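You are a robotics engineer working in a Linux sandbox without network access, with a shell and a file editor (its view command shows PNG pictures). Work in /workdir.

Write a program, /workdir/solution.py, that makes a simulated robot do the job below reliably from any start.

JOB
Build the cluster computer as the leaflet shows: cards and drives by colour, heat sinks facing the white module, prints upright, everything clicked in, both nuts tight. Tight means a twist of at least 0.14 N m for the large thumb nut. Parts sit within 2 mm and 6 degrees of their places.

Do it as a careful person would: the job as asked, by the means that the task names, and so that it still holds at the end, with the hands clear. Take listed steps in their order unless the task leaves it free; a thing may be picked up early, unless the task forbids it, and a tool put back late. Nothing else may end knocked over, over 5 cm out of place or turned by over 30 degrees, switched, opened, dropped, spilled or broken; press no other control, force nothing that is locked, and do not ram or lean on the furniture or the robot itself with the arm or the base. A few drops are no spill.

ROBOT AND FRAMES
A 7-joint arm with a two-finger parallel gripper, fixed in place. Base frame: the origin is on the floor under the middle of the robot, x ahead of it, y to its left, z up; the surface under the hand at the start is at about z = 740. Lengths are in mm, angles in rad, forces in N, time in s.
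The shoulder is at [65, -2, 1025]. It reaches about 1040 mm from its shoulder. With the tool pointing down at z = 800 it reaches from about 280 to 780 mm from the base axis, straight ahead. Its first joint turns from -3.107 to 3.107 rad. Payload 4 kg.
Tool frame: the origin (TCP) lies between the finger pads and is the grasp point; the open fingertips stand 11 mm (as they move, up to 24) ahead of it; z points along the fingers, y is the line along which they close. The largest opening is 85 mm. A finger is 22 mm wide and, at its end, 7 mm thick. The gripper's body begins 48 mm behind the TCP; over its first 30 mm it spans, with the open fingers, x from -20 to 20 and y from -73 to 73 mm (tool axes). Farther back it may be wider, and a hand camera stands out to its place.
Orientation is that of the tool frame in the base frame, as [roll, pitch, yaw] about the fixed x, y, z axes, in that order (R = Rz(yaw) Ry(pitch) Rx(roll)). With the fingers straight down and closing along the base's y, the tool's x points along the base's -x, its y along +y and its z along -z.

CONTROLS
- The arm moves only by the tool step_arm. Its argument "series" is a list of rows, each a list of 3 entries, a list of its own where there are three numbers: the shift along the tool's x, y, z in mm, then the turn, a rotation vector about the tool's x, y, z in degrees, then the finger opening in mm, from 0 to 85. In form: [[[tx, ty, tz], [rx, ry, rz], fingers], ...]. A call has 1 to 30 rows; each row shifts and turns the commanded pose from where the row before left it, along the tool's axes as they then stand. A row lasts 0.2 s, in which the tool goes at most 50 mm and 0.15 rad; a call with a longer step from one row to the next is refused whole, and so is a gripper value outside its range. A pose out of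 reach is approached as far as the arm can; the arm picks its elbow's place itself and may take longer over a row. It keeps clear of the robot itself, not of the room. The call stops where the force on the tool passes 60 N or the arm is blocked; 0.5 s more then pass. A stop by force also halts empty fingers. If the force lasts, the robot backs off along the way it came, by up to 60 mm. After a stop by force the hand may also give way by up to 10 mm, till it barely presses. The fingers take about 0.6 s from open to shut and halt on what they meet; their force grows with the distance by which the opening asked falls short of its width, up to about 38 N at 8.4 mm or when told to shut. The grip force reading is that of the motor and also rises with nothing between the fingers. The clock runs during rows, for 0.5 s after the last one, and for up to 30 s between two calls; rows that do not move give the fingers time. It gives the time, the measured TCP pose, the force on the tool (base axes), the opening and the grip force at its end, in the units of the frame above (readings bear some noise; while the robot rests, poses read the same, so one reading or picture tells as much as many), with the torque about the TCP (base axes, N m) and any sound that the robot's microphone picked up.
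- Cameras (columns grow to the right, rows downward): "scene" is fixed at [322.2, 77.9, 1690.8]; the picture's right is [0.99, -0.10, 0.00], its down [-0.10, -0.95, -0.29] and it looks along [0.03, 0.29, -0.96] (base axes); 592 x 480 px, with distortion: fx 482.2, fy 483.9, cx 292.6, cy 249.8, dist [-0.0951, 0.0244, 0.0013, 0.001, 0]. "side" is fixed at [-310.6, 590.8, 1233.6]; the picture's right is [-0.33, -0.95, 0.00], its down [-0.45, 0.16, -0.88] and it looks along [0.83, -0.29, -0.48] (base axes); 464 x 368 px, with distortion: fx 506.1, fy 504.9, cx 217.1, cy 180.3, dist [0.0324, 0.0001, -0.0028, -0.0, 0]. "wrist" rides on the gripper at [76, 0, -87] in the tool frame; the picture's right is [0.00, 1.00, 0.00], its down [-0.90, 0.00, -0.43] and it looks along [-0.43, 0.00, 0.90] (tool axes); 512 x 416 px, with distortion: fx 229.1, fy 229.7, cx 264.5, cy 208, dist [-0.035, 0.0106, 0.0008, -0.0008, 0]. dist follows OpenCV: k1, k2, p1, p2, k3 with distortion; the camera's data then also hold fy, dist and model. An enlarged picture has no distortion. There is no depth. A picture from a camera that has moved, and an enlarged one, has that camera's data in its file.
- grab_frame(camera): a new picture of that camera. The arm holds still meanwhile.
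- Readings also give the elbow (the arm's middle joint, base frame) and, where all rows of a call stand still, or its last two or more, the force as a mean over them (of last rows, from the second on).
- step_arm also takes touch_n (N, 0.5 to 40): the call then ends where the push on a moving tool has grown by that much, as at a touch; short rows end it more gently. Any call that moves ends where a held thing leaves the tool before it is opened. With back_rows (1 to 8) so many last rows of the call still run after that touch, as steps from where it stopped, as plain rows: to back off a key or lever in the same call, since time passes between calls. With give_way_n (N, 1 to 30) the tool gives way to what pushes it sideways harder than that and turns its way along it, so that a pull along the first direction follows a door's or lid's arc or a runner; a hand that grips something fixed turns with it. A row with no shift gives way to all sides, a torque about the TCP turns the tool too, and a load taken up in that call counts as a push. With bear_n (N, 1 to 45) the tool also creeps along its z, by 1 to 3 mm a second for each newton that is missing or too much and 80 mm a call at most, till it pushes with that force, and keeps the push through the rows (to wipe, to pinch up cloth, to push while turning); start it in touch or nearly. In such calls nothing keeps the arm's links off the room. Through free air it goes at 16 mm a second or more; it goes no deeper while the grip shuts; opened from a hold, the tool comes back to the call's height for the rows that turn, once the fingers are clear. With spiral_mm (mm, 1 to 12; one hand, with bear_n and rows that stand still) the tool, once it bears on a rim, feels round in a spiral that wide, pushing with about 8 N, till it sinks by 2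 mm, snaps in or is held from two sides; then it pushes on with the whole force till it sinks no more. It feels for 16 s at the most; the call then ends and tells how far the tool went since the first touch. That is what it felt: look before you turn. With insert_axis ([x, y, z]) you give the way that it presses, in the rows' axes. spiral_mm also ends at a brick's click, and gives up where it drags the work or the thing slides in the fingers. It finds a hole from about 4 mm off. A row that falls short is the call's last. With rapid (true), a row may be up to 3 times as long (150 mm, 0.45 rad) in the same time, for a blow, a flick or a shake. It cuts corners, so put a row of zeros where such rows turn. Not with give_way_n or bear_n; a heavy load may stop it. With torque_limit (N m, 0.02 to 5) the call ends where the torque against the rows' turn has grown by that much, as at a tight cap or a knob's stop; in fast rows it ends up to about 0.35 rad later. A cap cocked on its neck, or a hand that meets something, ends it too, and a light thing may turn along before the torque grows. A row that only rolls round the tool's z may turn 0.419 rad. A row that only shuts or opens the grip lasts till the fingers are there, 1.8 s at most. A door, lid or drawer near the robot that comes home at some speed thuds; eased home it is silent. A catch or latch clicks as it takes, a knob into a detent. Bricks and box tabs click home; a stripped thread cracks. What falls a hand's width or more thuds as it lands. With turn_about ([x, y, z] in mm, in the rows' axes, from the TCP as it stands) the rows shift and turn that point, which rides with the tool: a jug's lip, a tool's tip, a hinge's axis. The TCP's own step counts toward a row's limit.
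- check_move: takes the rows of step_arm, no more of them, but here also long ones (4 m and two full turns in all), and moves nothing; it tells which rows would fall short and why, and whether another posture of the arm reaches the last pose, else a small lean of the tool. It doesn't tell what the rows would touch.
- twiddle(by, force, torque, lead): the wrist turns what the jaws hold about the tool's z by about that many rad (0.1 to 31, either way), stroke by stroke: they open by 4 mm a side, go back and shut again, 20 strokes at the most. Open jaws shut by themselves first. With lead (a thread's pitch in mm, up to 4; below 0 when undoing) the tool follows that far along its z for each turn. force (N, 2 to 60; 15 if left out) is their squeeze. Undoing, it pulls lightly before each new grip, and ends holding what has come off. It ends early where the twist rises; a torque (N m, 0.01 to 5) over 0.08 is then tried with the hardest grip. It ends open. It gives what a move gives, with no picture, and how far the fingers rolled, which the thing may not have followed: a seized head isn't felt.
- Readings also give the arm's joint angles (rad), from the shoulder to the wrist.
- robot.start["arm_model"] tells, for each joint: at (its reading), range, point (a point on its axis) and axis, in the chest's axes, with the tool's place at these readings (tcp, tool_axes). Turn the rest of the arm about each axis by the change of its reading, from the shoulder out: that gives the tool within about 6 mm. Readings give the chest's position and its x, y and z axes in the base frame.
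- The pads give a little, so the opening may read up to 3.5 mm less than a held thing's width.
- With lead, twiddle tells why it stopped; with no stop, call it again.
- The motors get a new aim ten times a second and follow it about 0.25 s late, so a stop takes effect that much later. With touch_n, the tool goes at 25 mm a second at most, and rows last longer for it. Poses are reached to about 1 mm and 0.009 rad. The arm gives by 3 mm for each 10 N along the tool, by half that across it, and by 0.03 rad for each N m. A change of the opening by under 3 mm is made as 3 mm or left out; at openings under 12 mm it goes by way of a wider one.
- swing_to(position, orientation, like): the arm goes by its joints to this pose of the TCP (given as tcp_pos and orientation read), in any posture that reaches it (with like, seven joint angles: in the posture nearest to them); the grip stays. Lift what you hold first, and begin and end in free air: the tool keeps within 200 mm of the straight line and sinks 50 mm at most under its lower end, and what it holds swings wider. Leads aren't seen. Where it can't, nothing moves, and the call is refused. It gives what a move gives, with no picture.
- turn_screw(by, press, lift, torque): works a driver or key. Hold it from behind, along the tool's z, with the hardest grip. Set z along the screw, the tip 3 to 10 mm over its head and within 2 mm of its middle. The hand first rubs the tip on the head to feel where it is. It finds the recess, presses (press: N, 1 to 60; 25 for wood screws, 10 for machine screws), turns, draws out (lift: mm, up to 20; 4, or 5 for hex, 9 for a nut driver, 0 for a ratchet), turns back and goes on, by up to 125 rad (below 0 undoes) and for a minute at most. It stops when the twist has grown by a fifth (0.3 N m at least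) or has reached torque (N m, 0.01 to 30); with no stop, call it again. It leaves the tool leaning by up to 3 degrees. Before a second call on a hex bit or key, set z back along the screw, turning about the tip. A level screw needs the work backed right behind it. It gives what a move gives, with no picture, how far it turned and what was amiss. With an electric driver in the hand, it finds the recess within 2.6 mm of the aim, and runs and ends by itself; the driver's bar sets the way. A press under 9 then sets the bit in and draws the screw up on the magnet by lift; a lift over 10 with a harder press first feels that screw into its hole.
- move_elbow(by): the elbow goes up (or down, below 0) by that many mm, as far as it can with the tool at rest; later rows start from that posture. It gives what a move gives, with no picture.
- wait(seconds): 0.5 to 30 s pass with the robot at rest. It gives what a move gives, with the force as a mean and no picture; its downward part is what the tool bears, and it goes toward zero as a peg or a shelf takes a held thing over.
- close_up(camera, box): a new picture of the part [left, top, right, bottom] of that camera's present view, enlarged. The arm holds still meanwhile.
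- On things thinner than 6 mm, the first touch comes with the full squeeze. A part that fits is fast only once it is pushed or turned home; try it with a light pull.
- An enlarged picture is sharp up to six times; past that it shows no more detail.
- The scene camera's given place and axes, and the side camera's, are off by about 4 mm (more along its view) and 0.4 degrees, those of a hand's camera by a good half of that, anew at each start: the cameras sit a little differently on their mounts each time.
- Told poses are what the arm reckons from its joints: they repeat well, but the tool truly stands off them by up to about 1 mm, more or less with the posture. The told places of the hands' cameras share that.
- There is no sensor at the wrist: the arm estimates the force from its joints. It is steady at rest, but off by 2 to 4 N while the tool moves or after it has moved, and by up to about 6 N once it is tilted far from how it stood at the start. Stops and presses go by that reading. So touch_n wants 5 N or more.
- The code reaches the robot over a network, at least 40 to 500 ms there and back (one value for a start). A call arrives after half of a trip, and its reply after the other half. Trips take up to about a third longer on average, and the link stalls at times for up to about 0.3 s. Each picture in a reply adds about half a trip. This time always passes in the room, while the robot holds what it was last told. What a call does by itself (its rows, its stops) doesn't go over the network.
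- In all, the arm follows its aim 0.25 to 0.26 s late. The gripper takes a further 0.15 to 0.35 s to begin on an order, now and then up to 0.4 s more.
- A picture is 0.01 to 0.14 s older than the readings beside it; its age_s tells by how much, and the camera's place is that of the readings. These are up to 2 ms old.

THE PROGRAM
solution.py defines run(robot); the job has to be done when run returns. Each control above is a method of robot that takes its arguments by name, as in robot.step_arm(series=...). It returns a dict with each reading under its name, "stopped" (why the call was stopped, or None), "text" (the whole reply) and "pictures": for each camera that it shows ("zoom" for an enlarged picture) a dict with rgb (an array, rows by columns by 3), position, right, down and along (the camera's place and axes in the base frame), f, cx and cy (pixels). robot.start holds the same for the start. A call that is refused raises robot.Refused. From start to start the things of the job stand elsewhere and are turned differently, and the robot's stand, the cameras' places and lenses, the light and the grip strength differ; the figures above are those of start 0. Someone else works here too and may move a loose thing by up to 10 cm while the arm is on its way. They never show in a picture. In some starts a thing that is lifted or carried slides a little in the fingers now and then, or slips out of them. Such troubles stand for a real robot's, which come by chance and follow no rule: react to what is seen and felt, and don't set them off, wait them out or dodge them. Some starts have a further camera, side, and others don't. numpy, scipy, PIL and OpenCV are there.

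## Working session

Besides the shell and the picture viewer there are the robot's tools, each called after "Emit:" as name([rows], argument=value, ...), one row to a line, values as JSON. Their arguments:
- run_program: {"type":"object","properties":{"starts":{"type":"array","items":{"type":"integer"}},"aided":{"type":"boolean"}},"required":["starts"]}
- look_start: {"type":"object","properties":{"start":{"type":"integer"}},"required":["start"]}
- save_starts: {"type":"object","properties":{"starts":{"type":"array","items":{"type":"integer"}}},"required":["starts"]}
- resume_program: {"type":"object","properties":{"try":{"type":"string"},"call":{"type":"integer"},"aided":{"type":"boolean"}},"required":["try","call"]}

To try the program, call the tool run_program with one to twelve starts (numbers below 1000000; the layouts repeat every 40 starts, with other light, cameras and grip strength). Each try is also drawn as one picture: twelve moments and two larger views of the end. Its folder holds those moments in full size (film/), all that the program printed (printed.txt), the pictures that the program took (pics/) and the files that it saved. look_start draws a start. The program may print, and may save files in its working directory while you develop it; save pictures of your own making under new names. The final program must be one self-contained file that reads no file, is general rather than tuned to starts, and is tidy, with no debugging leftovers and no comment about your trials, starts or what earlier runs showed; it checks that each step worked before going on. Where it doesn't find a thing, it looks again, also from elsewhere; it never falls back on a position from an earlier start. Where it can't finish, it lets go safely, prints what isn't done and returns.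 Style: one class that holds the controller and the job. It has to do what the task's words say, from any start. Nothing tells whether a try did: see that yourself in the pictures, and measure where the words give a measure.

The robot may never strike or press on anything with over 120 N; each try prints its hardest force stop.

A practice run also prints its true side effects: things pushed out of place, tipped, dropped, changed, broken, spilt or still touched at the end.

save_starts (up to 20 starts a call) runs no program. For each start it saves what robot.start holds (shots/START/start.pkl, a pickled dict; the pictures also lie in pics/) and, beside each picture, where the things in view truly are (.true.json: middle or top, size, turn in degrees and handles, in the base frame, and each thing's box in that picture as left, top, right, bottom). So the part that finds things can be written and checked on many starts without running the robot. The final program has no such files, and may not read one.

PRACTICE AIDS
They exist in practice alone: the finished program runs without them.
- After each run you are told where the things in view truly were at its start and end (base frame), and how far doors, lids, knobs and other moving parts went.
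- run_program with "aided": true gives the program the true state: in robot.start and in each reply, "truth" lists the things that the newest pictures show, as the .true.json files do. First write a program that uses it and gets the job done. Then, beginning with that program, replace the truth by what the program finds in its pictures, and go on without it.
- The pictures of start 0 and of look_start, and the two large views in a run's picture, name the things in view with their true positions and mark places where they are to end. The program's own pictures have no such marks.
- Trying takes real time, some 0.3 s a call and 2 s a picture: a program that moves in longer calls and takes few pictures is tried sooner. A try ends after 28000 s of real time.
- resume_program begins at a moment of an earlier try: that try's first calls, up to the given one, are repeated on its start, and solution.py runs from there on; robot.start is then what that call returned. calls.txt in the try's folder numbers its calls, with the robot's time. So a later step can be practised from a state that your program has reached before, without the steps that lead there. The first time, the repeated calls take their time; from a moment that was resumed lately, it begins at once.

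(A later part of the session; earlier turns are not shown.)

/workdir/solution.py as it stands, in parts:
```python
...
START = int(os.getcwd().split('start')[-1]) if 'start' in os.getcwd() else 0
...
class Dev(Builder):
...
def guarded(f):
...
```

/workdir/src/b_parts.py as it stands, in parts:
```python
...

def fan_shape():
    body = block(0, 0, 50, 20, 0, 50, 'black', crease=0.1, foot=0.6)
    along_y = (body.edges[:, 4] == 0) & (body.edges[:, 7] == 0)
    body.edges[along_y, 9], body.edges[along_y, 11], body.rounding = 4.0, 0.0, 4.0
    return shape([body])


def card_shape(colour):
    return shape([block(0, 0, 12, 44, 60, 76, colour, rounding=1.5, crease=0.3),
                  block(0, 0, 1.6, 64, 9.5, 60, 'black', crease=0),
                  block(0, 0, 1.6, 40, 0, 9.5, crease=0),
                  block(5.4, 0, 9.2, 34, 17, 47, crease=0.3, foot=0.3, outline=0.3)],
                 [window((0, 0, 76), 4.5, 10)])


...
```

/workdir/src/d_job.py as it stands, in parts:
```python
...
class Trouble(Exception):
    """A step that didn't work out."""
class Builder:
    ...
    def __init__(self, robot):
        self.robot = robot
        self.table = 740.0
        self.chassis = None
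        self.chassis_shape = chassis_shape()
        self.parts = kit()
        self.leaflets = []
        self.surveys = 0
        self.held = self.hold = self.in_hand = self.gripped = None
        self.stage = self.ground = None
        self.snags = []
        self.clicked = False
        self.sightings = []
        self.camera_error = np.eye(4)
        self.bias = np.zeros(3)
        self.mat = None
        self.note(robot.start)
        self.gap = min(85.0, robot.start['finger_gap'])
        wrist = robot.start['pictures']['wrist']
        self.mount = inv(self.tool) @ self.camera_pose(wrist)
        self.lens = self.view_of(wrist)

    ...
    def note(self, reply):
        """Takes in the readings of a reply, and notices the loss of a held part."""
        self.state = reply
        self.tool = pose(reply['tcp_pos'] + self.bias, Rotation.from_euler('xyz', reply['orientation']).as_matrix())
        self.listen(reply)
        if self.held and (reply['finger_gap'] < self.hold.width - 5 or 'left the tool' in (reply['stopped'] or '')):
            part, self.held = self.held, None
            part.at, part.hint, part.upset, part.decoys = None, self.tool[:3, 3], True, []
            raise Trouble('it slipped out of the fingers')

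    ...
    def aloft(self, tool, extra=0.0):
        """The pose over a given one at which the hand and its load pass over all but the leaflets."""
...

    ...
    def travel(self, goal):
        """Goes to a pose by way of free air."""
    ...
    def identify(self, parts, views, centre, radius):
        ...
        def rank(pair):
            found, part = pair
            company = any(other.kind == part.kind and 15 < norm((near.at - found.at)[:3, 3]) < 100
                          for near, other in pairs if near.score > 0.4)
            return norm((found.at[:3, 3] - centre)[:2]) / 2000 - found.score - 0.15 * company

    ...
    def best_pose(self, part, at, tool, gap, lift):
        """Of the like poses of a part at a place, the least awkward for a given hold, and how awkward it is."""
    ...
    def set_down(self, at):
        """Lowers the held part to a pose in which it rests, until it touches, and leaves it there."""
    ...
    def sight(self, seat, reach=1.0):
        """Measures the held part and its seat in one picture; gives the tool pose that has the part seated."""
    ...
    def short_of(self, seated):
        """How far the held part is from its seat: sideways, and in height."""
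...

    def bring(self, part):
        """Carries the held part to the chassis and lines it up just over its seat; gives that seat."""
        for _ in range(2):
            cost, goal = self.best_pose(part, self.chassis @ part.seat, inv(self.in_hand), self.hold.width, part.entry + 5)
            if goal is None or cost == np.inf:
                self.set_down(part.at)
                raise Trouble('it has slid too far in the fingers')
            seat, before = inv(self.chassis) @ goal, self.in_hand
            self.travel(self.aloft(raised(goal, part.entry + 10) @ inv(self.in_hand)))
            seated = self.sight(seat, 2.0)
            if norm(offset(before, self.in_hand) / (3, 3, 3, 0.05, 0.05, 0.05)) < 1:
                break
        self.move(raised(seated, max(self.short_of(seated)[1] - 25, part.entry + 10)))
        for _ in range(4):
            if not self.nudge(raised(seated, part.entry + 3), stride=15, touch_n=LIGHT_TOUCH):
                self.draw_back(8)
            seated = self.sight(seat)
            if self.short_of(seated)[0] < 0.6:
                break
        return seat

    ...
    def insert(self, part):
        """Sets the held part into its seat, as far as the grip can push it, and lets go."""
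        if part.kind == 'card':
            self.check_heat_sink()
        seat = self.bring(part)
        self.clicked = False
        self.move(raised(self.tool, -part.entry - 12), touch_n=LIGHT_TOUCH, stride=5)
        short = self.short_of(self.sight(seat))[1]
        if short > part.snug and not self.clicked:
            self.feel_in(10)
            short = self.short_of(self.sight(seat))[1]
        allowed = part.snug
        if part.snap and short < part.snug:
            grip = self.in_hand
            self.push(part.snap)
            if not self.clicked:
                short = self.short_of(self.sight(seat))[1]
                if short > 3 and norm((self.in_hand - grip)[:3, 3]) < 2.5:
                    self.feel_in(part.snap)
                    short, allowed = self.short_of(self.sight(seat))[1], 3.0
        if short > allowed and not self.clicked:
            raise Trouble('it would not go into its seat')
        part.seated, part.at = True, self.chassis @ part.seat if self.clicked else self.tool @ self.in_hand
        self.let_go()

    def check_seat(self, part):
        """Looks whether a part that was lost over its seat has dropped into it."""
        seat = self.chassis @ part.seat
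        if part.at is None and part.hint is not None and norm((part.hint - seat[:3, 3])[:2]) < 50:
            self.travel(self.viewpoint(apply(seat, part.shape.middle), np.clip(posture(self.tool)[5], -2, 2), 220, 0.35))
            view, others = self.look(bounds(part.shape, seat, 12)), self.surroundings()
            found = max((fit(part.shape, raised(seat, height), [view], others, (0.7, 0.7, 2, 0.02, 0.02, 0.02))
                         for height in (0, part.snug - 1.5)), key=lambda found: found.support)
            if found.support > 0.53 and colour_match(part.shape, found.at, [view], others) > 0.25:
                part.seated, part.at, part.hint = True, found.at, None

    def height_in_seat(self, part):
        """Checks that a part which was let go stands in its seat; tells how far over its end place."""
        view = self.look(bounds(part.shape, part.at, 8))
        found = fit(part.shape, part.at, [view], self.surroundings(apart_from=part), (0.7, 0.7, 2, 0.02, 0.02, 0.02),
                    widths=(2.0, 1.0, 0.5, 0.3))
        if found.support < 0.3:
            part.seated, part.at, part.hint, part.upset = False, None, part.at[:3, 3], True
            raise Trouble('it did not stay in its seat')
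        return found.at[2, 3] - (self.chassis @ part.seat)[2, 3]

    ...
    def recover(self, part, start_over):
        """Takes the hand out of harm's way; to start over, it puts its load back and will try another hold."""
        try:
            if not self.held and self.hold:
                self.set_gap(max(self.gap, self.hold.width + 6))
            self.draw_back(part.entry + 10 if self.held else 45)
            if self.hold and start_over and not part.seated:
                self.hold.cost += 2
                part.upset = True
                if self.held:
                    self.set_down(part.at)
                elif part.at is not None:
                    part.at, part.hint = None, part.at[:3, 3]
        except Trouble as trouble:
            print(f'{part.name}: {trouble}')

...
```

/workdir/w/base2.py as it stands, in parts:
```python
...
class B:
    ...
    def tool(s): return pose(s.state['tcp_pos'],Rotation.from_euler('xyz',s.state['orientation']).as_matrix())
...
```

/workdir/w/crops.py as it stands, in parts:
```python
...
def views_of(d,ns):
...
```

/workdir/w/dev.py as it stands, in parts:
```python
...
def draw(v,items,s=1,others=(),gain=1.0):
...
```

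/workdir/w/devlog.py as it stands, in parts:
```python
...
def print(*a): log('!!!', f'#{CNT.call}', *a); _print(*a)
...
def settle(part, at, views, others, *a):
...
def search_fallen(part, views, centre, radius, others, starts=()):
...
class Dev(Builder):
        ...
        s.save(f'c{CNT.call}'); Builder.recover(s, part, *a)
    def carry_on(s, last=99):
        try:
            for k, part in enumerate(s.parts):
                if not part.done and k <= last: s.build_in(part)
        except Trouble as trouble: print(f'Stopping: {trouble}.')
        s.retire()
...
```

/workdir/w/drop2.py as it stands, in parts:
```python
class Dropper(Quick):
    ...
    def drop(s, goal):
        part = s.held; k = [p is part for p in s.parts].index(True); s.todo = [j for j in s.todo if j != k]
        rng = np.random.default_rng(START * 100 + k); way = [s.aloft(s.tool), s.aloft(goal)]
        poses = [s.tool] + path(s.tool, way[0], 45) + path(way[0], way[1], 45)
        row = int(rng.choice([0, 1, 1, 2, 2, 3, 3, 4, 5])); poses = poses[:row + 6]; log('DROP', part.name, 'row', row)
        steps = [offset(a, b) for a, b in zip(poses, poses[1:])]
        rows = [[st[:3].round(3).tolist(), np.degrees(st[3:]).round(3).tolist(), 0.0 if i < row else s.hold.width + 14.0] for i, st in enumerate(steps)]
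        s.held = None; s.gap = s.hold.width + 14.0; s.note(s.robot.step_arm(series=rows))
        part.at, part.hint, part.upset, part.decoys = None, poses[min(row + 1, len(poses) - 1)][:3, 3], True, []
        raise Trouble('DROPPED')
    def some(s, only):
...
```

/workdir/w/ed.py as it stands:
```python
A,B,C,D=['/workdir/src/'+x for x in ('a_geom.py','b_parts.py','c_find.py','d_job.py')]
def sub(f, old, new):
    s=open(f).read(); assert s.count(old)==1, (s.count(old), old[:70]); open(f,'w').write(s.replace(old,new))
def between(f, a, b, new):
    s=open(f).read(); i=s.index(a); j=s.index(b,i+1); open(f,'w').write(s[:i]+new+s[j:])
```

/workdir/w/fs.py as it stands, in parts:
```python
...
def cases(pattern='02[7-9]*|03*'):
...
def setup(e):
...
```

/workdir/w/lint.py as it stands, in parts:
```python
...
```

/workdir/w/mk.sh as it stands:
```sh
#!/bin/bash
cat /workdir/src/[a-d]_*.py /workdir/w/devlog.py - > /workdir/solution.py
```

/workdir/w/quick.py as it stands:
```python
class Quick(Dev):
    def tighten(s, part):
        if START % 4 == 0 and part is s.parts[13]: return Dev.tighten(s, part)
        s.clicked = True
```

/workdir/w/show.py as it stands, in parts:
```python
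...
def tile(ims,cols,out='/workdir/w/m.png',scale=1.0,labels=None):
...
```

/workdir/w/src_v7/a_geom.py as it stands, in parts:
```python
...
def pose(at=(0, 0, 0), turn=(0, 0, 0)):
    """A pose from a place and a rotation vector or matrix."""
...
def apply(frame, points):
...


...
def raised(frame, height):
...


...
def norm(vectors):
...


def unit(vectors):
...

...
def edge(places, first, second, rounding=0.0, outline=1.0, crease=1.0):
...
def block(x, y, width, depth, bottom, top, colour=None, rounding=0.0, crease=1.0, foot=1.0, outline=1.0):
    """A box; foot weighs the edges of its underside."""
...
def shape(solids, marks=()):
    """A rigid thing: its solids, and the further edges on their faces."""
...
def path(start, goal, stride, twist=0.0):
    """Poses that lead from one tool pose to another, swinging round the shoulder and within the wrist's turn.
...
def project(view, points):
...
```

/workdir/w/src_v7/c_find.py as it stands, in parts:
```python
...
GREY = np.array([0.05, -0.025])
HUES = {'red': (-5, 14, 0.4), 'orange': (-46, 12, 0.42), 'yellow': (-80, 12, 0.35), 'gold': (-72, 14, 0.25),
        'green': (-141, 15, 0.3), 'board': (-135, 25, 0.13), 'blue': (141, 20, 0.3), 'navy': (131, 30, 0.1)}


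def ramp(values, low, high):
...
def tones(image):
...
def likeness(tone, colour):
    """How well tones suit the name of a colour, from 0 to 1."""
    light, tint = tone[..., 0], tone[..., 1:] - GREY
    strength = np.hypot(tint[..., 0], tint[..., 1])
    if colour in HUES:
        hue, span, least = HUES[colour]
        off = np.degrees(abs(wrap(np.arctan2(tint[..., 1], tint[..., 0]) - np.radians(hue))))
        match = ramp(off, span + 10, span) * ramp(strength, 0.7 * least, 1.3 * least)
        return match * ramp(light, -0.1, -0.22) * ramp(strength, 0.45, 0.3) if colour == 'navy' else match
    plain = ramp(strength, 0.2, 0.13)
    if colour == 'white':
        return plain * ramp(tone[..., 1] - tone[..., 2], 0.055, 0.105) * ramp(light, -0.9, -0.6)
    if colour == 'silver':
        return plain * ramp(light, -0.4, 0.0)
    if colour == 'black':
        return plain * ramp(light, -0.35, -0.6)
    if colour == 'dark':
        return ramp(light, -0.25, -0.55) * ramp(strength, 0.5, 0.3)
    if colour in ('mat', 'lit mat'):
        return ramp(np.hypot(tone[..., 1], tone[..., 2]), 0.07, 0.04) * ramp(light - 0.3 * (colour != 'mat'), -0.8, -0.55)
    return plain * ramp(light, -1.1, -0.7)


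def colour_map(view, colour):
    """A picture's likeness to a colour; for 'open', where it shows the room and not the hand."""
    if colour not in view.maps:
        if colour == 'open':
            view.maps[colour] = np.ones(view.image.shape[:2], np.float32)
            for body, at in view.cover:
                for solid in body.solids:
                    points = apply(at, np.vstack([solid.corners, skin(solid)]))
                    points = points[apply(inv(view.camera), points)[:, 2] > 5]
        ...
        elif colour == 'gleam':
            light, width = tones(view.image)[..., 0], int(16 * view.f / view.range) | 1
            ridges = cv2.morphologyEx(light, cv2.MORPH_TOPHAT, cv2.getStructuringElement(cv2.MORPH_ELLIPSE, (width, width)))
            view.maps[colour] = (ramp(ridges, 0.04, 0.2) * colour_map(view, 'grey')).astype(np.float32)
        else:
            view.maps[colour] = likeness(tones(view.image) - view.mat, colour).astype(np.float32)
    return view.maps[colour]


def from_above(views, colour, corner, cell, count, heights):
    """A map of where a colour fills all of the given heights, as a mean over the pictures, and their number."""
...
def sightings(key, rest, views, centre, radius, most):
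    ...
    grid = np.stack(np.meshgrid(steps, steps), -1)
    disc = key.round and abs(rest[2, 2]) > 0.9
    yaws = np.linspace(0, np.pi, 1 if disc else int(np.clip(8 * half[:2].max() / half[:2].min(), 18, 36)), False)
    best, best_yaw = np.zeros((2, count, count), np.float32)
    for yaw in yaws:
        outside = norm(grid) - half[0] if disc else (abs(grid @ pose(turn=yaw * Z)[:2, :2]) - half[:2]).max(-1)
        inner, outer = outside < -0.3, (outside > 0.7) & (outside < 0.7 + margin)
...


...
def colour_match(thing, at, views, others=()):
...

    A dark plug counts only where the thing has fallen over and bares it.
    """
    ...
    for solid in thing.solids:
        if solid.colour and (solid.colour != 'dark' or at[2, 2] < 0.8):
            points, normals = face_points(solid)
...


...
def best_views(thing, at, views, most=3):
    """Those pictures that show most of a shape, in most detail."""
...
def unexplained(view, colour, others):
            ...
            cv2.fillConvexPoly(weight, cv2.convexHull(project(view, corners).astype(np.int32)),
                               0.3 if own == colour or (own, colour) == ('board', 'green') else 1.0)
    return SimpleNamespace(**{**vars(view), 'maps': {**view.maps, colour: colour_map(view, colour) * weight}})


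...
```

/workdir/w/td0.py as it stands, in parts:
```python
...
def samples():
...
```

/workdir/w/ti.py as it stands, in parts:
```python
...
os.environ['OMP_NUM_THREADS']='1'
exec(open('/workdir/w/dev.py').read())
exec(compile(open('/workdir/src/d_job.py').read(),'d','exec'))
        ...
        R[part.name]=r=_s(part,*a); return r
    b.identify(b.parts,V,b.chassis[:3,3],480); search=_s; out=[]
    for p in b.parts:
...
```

```bash
cd /workdir/w; cat > /tmp/e.py <<'E'
import sys; sys.path.insert(0,'/workdir/w')
from ed import *
between(B,"def fan_shape():","def card_shape",'''def fan_shape():
    body = block(0, 0, 50, 20, 0, 50, 'sooty', crease=0.1, foot=0.6)
    along_y = (body.edges[:, 4] == 0) & (body.edges[:, 7] == 0)
    body.edges[along_y, 9], body.edges[along_y, 11], body.rounding = 4.0, 0.0, 4.0
    angles = (np.arange(24) + 0.5) * np.pi / 12
    out = np.outer(np.cos(angles), X) + np.outer(np.sin(angles), Z)
    grille = [edge(25 * Z + 10.2 * face + radius * out, unit(face + 0.2 * out), unit(face - 0.2 * out), 0, 0, 0.7)
              for face in (Y, -Y) for radius in (11.4, 12.6, 17.4, 18.6)]
    return shape([body, block(0, 0, 14, 20.4, 18, 32, 'brown', crease=0, foot=0, outline=0)], grille)


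''')
sub(C,"""HUES = {'red': (-5, 14, 0.4), 'orange': (-46, 12, 0.42), 'yellow': (-80, 12, 0.35), 'gold': (-72, 14, 0.25),
        'green': (-141, 15, 0.3), 'board': (-135, 25, 0.13), 'blue': (141, 20, 0.3), 'navy': (131, 30, 0.1)}
""","""HUES = {'red': (-5, 14, 0.4), 'orange': (-46, 12, 0.42), 'brown': (-39, 12, 0.15), 'yellow': (-80, 12, 0.35),
        'gold': (-72, 14, 0.25), 'green': (-141, 15, 0.3), 'board': (-135, 25, 0.13), 'blue': (141, 20, 0.3),
        'navy': (131, 30, 0.1)}
ALIKE = {'board': 'green', 'black': 'sooty'}
""")
sub(C,"""    \"\"\"A picture's likeness to a colour; for 'open', where it shows the room and not the hand.\"\"\"
""","""    \"\"\"A picture's likeness to a colour.

    'open' is where it shows the room and not the hand, 'gleam' a narrow shine of metal, and 'sooty' the black
    and brown behind a grille.
    \"\"\"
""")
sub(C,"""            light, width = tones(view.image)[..., 0], int(16 * view.f / view.range) | 1
            ridges = cv2.morphologyEx(light, cv2.MORPH_TOPHAT, cv2.getStructuringElement(cv2.MORPH_ELLIPSE, (width, width)))
            view.maps[colour] = (ramp(ridges, 0.04, 0.2) * colour_map(view, 'grey')).astype(np.float32)
""","""            ridges = cv2.morphologyEx(tones(view.image)[..., 0], cv2.MORPH_TOPHAT, disc(view, 16))
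            view.maps[colour] = (ramp(ridges, 0.04, 0.2) * colour_map(view, 'grey')).astype(np.float32)
        elif colour == 'sooty':
            dark = np.maximum(colour_map(view, 'black'), colour_map(view, 'brown'))
            view.maps[colour] = cv2.morphologyEx(dark, cv2.MORPH_CLOSE, disc(view, 6))
""")
sub(C,"def colour_map(view, colour):",'''def disc(view, diameter):
    """A disc of so many mm on the table, in a picture's pixels."""
    width = int(diameter * view.f / view.range) | 1
    return cv2.getStructuringElement(cv2.MORPH_ELLIPSE, (width, width))


def colour_map(view, colour):''')
sub(C,"    disc = key.round and","    upright = key.round and")
sub(C,"1 if disc else","1 if upright else")
sub(C,"half[0] if disc else","half[0] if upright else")
sub(C,"    A dark plug counts only where the thing has fallen over and bares it.","    A dark plug or a brown rotor counts only where the thing has fallen over and bares it.")
sub(C,"(solid.colour != 'dark' or at[2, 2] < 0.8)","(solid.colour not in ('dark', 'brown') or at[2, 2] < 0.8)")
sub(C,"0.3 if own == colour or (own, colour) == ('board', 'green') else 1.0","0.3 if colour in (own, ALIKE.get(own)) else 1.0")
# company, decoys
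sub(D,"""            company = any(other.kind == part.kind and 15 < norm((near.at - found.at)[:3, 3]) < 100
                          for near, other in pairs if near.score > 0.4)
""","""            company = any(other.kind == part.kind and 15 < norm((near.at - found.at)[:3, 3]) < 100
                          for near, other in pairs if near.score > 0.4 and other is not part)
""")
sub(D,"""                part.upset = True
                if self.held:
                    self.set_down(part.at)""","""                part.upset, part.decoys = True, []
                if self.held:
                    self.set_down(part.at)""")
sub(D,"""            cost, goal = self.best_pose(part, self.chassis @ part.seat, inv(self.in_hand), self.hold.width, part.entry + 5)
            if goal is None or cost == np.inf:
                self.set_down(part.at)
                raise Trouble('it has slid too far in the fingers')
            seat, before = inv(self.chassis) @ goal, self.in_hand
            self.travel(self.aloft(raised(goal, part.entry + 10) @ inv(self.in_hand)))
""","""            cost, goal = self.best_pose(part, raised(self.chassis @ part.seat, 2), inv(self.in_hand),
                                        self.hold.width + 4, part.entry + 3)
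            if cost == np.inf:
                self.set_down(part.at)
                raise Trouble('it has slid too far in the fingers')
            seat, before = inv(self.chassis) @ raised(goal, -2), self.in_hand
            self.travel(self.aloft(raised(goal, part.entry + 8) @ inv(self.in_hand)))
""")
sub(D,"short, allowed = self.short_of(self.sight(seat))[1], 3.0","short, allowed = self.short_of(self.sight(seat))[1], 4.0")
sub(D,"self.held = self.hold = self.in_hand = self.gripped = None","self.held = self.hold = self.in_hand = self.gripped = self.dropped = None")
sub(D,"""            part, self.held = self.held, None
            part.at, part.hint""","""            part, self.dropped, self.held = self.held, self.tool[:3, 3], None
            part.at, part.hint""")
sub(D,"""        seat = self.chassis @ part.seat
        if part.at is None and part.hint is not None and norm((part.hint - seat[:3, 3])[:2]) < 50:
""","""        seat, place, self.dropped = self.chassis @ part.seat, self.dropped, None
        if place is not None and norm((place - seat[:3, 3])[:2]) < 50:
""")
sub(D,"""            part.seated, part.at, part.hint, part.upset = False, None, part.at[:3, 3], True
            raise Trouble('it did not stay in its seat')""","""            self.dropped = part.at[:3, 3]
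            part.seated, part.at, part.hint, part.upset = False, None, self.dropped, True
            raise Trouble('it did not stay in its seat')""")
E
python /tmp/e.py; sed -n 30,50p ti.py; cat tia.sh
```

```text
        e=min(c) if c else None
        bad=e and (e[0]>3 or (p.turns==1 and abs(e[1])>10))
        r=min(R[p.name],key=lambda f:norm((f.at-p.at)[:3,3]))
        if bad or r.score<0.55: out.append(f"{p.name}: {r.support:.2f}/{r.match:.2f} "+(f"e{e[0]:.1f} {e[1]:.0f}°" if e else '')+(' BAD' if bad else ''))
    print(d,len(b.leaflets),' | '.join(out),f'{time.time()-t0:.0f}s',flush=True)
#!/bin/bash
cd /workdir; export OMP_NUM_THREADS=1 OPENBLAS_NUM_THREADS=1
L=("$@"); n=${#L[@]}; h=$(( (n+1)/2 ))
python w/ti.py "${L[@]:0:h}" > w/td1.txt 2>&1 &
python w/ti.py "${L[@]:h}" > w/td2.txt 2>&1; wait; cat w/td1.txt w/td2.txt
```

```bash
cd /workdir; sed -i 's/^    b.identify(b.parts,V,b.chassis\[:3,3\],480); search=_s; out=\[\]/    b.identify(b.parts,V,b.chassis[:3,3],480); search=_s; F=R["fan"]; out=[f"FAN {F[0].score:.2f} next "+"".join([f"{f.score:.2f}" for f in F if norm((f.at-F[0].at)[:3,3])>30][:1])]/' w/ti.py; timeout 570 w/tia.sh $(ls runs | grep -E "^029")
```

```text
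029_start400 2 FAN 0.72 next 0.44 24s
029_start402 1 FAN 0.71 next 0.60 | nut: 0.51/0.90  24s
029_start405 2 FAN 0.78 next 0.50 24s
029_start406 1 FAN 0.78 next 0.57 26s
029_start407 2 FAN 0.76 next 0.44 | yellow card: 0.73/0.86 e3.4 -0° BAD | nut: NONE hint -2 0.69/0.90 | blue drive: 0.54/0.56  25s
029_start408 2 FAN 0.73 next 0.46 28s
029_start410 2 FAN 0.83 next 0.52 24s
029_start412 2 FAN 0.75 next 0.55 25s
029_start413 2 FAN 0.72 next 0.59 23s
029_start415 2 FAN 0.79 next 0.66 27s
029_start416 2 FAN 0.81 next 0.50 24s
029_start417 2 FAN 0.71 next 0.56 23s
```

```bash
cd /workdir/w; export OMP_NUM_THREADS=1; (RUNS='029_start407' timeout 500 python tg.py 'range(12)' > ta.txt 2>&1 &) ; python - <<'E' > /tmp/ids.txt
import os; os.environ['OLD']='1'
from td0 import *
print([i for i,e in enumerate(samples()) if e['k']==5])
E
cat /tmp/ids.txt; OLD=1 timeout 300 python tf.py "$(cat /tmp/ids.txt)"; sleep 30; cat ta.txt
```

```text
[8, 19, 25, 47, 58]
8 fan t0 ok   good 0.80 (0.75/1.00) err 1.0 0  far 0.38 9s
19 fan t0 ok   good 0.82 (0.76/1.00) err 1.1 0  far 0.41 10s
25 fan t0 ok   good 0.75 (0.69/1.00) err 0.8 0  far 0.19 10s
47 fan t0 ok   good 0.84 (0.77/1.00) err 0.9 0  far 0.43 13s
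58 fan t0 ok   good 0.81 (0.75/1.00) err 1.9 0  far 0.43 12s
0 407 177 fan r220 t90 d55 ok   good 0.79 err 4.2 0 near 0.61 5 0 far 0.45 up [-0.  1. -0.] 13s
1 407 187 fan r57 t90 d83 FAIL good 0.48 err 2.3 1 near 0.53 5 0 far 0.23 up [-0.  1.  0.] 10s
2 407 194 fan r57 t90 d216 FAIL good -  far 0.24 up [ 0. -0.  1.] 9s
3 407 201 fan r57 t90 d253 FAIL good -  far 0.19 up [-0.  0.  1.] 9s
4 407 207 fan r57 t90 d45 ok   good 0.45 err 4.0 0 near 0.25 27 30 far 0.18 up [-0.  1.  0.] 11s
5 407 213 fan r420 t90 d149 ok   good 0.62 err 2.7 7 near 0.60 5 0 far 0.43 up [-0.02 -0.99  0.13] 19s
6 407 231 fan r57 t90 d228 FAIL good -  far 0.20 up [-0.  0.  1.] 10s
```

```bash
cd /workdir/w; cat > /tmp/e.py <<'E'
import sys; sys.path.insert(0,'/workdir/w')
from ed import *
between(C,"    for at in lying:\n","    places = [found for found in places if could_rest","""    for at in lying:
        found = settle(part, at, views, others, 3.0, 0.004)
        height = apply(found.at, part.shape.corners)[:, 2].min() - centre[2]
        if abs(height) < 2:
            found.at, found.score = raised(found.at, -height), 1.08 * found.score
        places.append(found)
""")
E
python /tmp/e.py; export OMP_NUM_THREADS=1; (RUNS='029_start407' timeout 500 python tg.py '[0,1,4,5]' > ta.txt 2>&1 &) ; OLD=1 RUNS='028*' python - <<'E'
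from fs import *
C=cases('028*'); print(len(C), [(i,e['name'].split()[-1][0]) for i,e in enumerate(C) if e['radius']<100 and e['true']][:200:3])
E
sleep 50; cat ta.txt
```

```text
274 [(1, 'c'), (6, 'd'), (12, 'd'), (18, 'd'), (22, 'd'), (27, 'd'), (30, 'd'), (33, 'd'), (37, 'd'), (41, 'c'), (46, 'd'), (50, 'd'), (53, 'd'), (56, 'd'), (59, 'd'), (62, 'd'), (65, 'd'), (69, 'd'), (72, 'd'), (75, 'd'), (78, 'd'), (81, 'd'), (84, 'd'), (88, 'd'), (93, 'd'), (98, 'd'), (102, 'd'), (106, 'd'), (110, 'd'), (113, 'd'), (117, 'd'), (121, 'd'), (126, 'd'), (159, 'd'), (162, 'd'), (165, 'd'), (168, 'd'), (171, 'd'), (174, 'd'), (179, 'd'), (185, 'd'), (191, 'd'), (195, 'd'), (199, 'd'), (203, 'd'), (207, 'd'), (211, 'd'), (215, 'd'), (219, 'd'), (223, 'd'), (226, 'd'), (230, 'd'), (234, 'c'), (237, 'c'), (241, 'c'), (245, 'c'), (249, 'c'), (252, 'c'), (256, 'c'), (260, 'c'), (264, 'c'), (267, 'c'), (272, 'd')]
0 407 177 fan r220 t90 d55 ok   good 0.79 err 4.2 0 near 0.61 5 0 far 0.45 up [-0.  1. -0.] 14s
1 407 187 fan r57 t90 d83 FAIL good 0.48 err 2.3 1 near 0.53 5 0 far 0.23 up [-0.  1.  0.] 12s
4 407 207 fan r57 t90 d45 ok   good 0.45 err 4.0 0 near 0.25 27 30 far 0.18 up [-0.  1.  0.] 11s
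8 407 244 fan r57 t90 d417 FAIL good -  far 0.24 up [0.23 0.97 0.  ] 10s
9 407 250 fan r57 t90 d391 FAIL good -  far 0.23 up [-0.29 -0.93  0.21] 10s
10 407 286 fan r220 t90 d254 FAIL good -  far 0.64 up [-0.1   0.03  0.99] 12s
11 407 296 fan r57 t90 d369 FAIL good -  far 0.28 up [0.01 0.09 1.  ] 8s
```

```bash
cd /workdir/w; cat > t28.py <<'E'
from fs import *
C=cases('029_start407'); e=C[0]; p,V,others=setup(e)
R=search_fallen(p,V,e['centre'],e['radius'],others)
for f in R[:8]: print(f'{f.score:.2f} {f.support:.2f} {f.match:.2f}',apply(f.at,p.shape.middle),f.at[2,:3])
T=np.array([[0.91,0.17,-0.38,556.02],[-0.38,-0.04,-0.92,373.01],[-0.17,0.99,0.02,754.04],[0,0,0,1]]); T=pose(T[:3,3],Rotation.from_matrix(T[:3,:3]).as_matrix())
f=settle(p,T,V,others,3.0,0.15); print('true',f.score,f.support,f.match,apply(f.at,p.shape.middle),f.at[2,:3])
W=views_of('029_start407',[207,209,211])
for at in (R[0].at,T):
  for tilt in (0.004,0.15):
    f=settle(p,at,W,others,3.0,tilt); print('close',tilt,f.score,f.support,f.match,apply(f.at,p.shape.middle),f.at[2,:3])
ims=[]
for at in (R[0].at,T):
  for v in best_views(p.shape,at,V):
    im=draw(v,[(p.shape,at)],3,gain=1.3); c=(project(v,apply(T,p.shape.middle))*3).astype(int); ims.append(im[max(c[1]-200,0):c[1]+200,max(c[0]-200,0):c[0]+200])
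tile(ims,3)
E
OMP_NUM_THREADS=1 python t28.py
```

```text
0.79 0.73 0.86 [546.78 349.78 750.2 ] [-0.  1. -0.]
0.79 0.73 0.86 [546.77 349.77 750.2 ] [ 0. -1. -0.]
0.79 0.73 0.86 [546.82 349.85 750.2 ] [-0.  1. -0.]
0.79 0.73 0.86 [546.82 349.85 750.2 ] [ 0. -1. -0.]
0.79 0.73 0.85 [546.88 349.91 750.2 ] [ 0. -1. -0.]
0.79 0.73 0.86 [546.74 349.78 750.19] [ 0.  1. -0.]
0.79 0.73 0.86 [546.74 349.78 750.19] [-0. -1. -0.]
0.79 0.73 0.86 [546.81 349.88 750.2 ] [-0. -1.  0.]
true 0.6908935958197177 0.7613122752968894 0.771378021217044 [545.9  349.59 752.89] [-0.19  0.98  0.02]
close 0.004 0.3997440829519698 0.4625751418641587 0.734545460311302 [546.32 349.64 751.8 ] [-0.  1. -0.]
close 0.15 0.4498889699504057 0.716565059970766 0.5336649047239981 [546.39 349.86 754.65] [-0.17  0.98  0.01]
close 0.004 0.45014624113235024 0.7152366682498963 0.5349618132676788 [546.36 349.77 754.67] [-0.17  0.99  0.02]
close 0.15 0.4511039358466895 0.7216314050100361 0.5313493049326939 [546.37 349.86 754.69] [-0.18  0.98  0.01]
```

View /workdir/w/m.png

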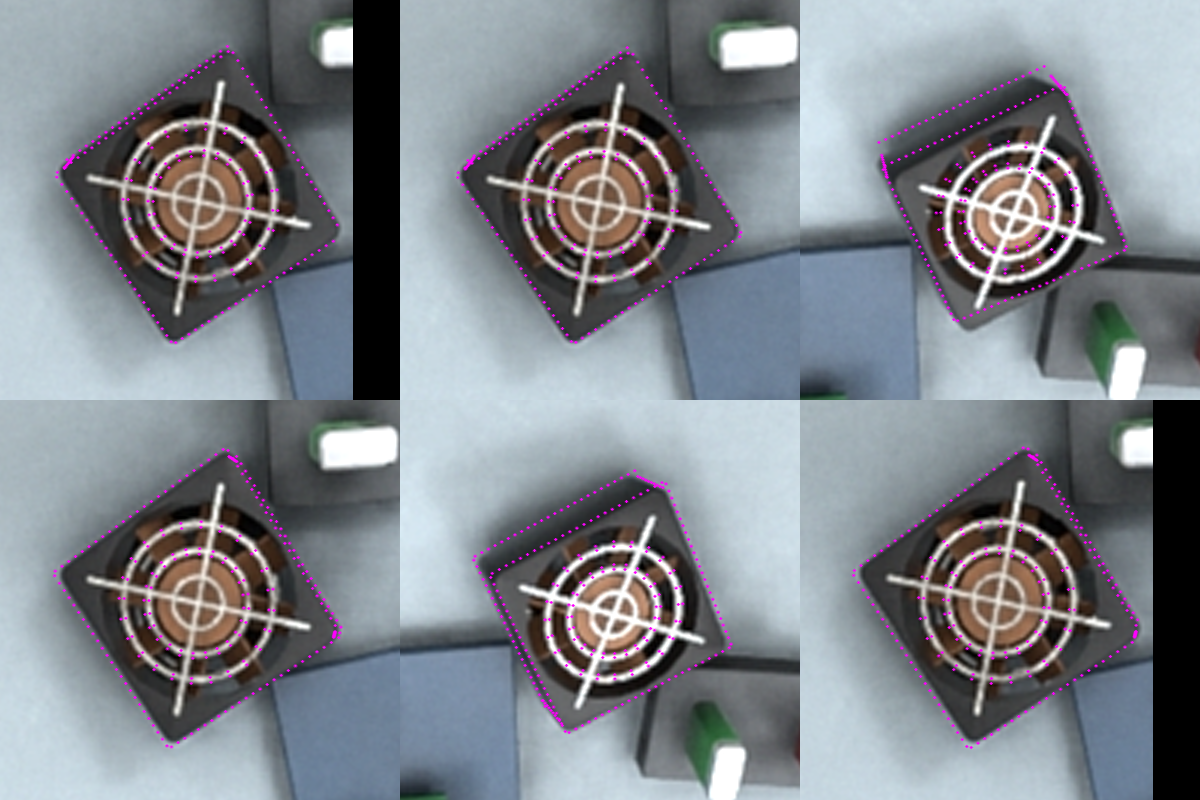

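```bash
cd /workdir/w; cat > /tmp/e.py <<'E'
import sys; sys.path.insert(0,'/workdir/w')
from ed import *
between(C,"        elif colour == 'sooty':","    return view.maps[colour]","""        else:
            view.maps[colour] = likeness(tones(view.image) - view.mat, colour).astype(np.float32)
            if colour in ('brown', 'sooty'):
                view.maps[colour] = cv2.morphologyEx(view.maps[colour], cv2.MORPH_CLOSE, disc(view, 6))
""")
sub(C,"""    'open' is where it shows the room and not the hand, 'gleam' a narrow shine of metal, and 'sooty' the black
    and brown behind a grille.
""","""    'open' is where it shows the room and not the hand, and 'gleam' a narrow shine of metal. The fan's colours
    are taken without the wires of its grille.
""")
sub(C,"    if colour == 'dark':\n","    if colour == 'sooty':\n        return np.maximum(likeness(tone, 'black'), likeness(tone, 'brown'))\n    if colour == 'dark':\n")
E
python /tmp/e.py; OMP_NUM_THREADS=1 python t28.py | tail -6; sed -i 's/^    def carry_on/    def carry_on/' devlog.py; sed -i "s/part.at, part.hint, part.upset, part.decoys = None, poses\[min(row + 1, len(poses) - 1)\]\[:3, 3\], True, \[\]/part.at, part.hint, part.upset, part.decoys = None, poses[min(row + 1, len(poses) - 1)][:3, 3], True, []; s.dropped = part.hint/; s/rng.choice(\[0, 1, 1, 2, 2, 3, 3, 4, 5\])/rng.choice([1, 2, 2, 3, 3, 4, 5])/" drop2.py; cd ..; cat src/[a-d]_*.py > /tmp/final.py; python w/lint.py /tmp/final.py
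```

```text
0.75 0.75 0.98 [545.99 349.18 754.13] [-0.04 -0.98  0.17]
true 0.7613122752968894 0.7613122752968894 0.978217676845458 [545.9  349.59 752.89] [-0.19  0.98  0.02]
close 0.004 0.4669648905480502 0.4669648905480502 0.999838334219207 [546.29 349.65 751.84] [ 0. -1. -0.]
close 0.15 0.7156856321979057 0.7156856321979057 1.0 [546.39 349.86 754.65] [ 0.17 -0.98  0.01]
close 0.004 0.7152366682498963 0.7152366682498963 1.0 [546.36 349.77 754.67] [-0.17  0.99  0.02]
close 0.15 0.7216314050100361 0.7216314050100361 1.0 [546.37 349.86 754.69] [-0.18  0.98  0.01]
undefined set()
unused ['__init__']
no method set()
```

```bash
cd /workdir; cat > w/mix.py <<'E'
def run(robot):
    if START not in PLAN:
        b = Dev(robot); return guarded(b.build)
    b = Dropper(robot); only, b.todo = PLAN[START]; guarded(lambda: b.some(only))
E
(cat w/quick.py w/drop2.py w/mix.py; echo 'PLAN = {1002: ([0,3,4,6,7,8],[6,7,8]), 1009: ([0,3,4,6,7,8,9],[7,8,9]), 1020: ([0,3,4,6,7,15,16],[6,15,16]), 1021: ([0,1,2,3,4,5],[1,2,3,5]), 1026: ([10,11,12,13,14],[10,11,12,13]), 1030: ([0,3,4,5,10,11],[0,4,5,11])}') | w/mk.sh; python -c "import ast;ast.parse(open('solution.py').read())"
```

```text
(no output)
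```

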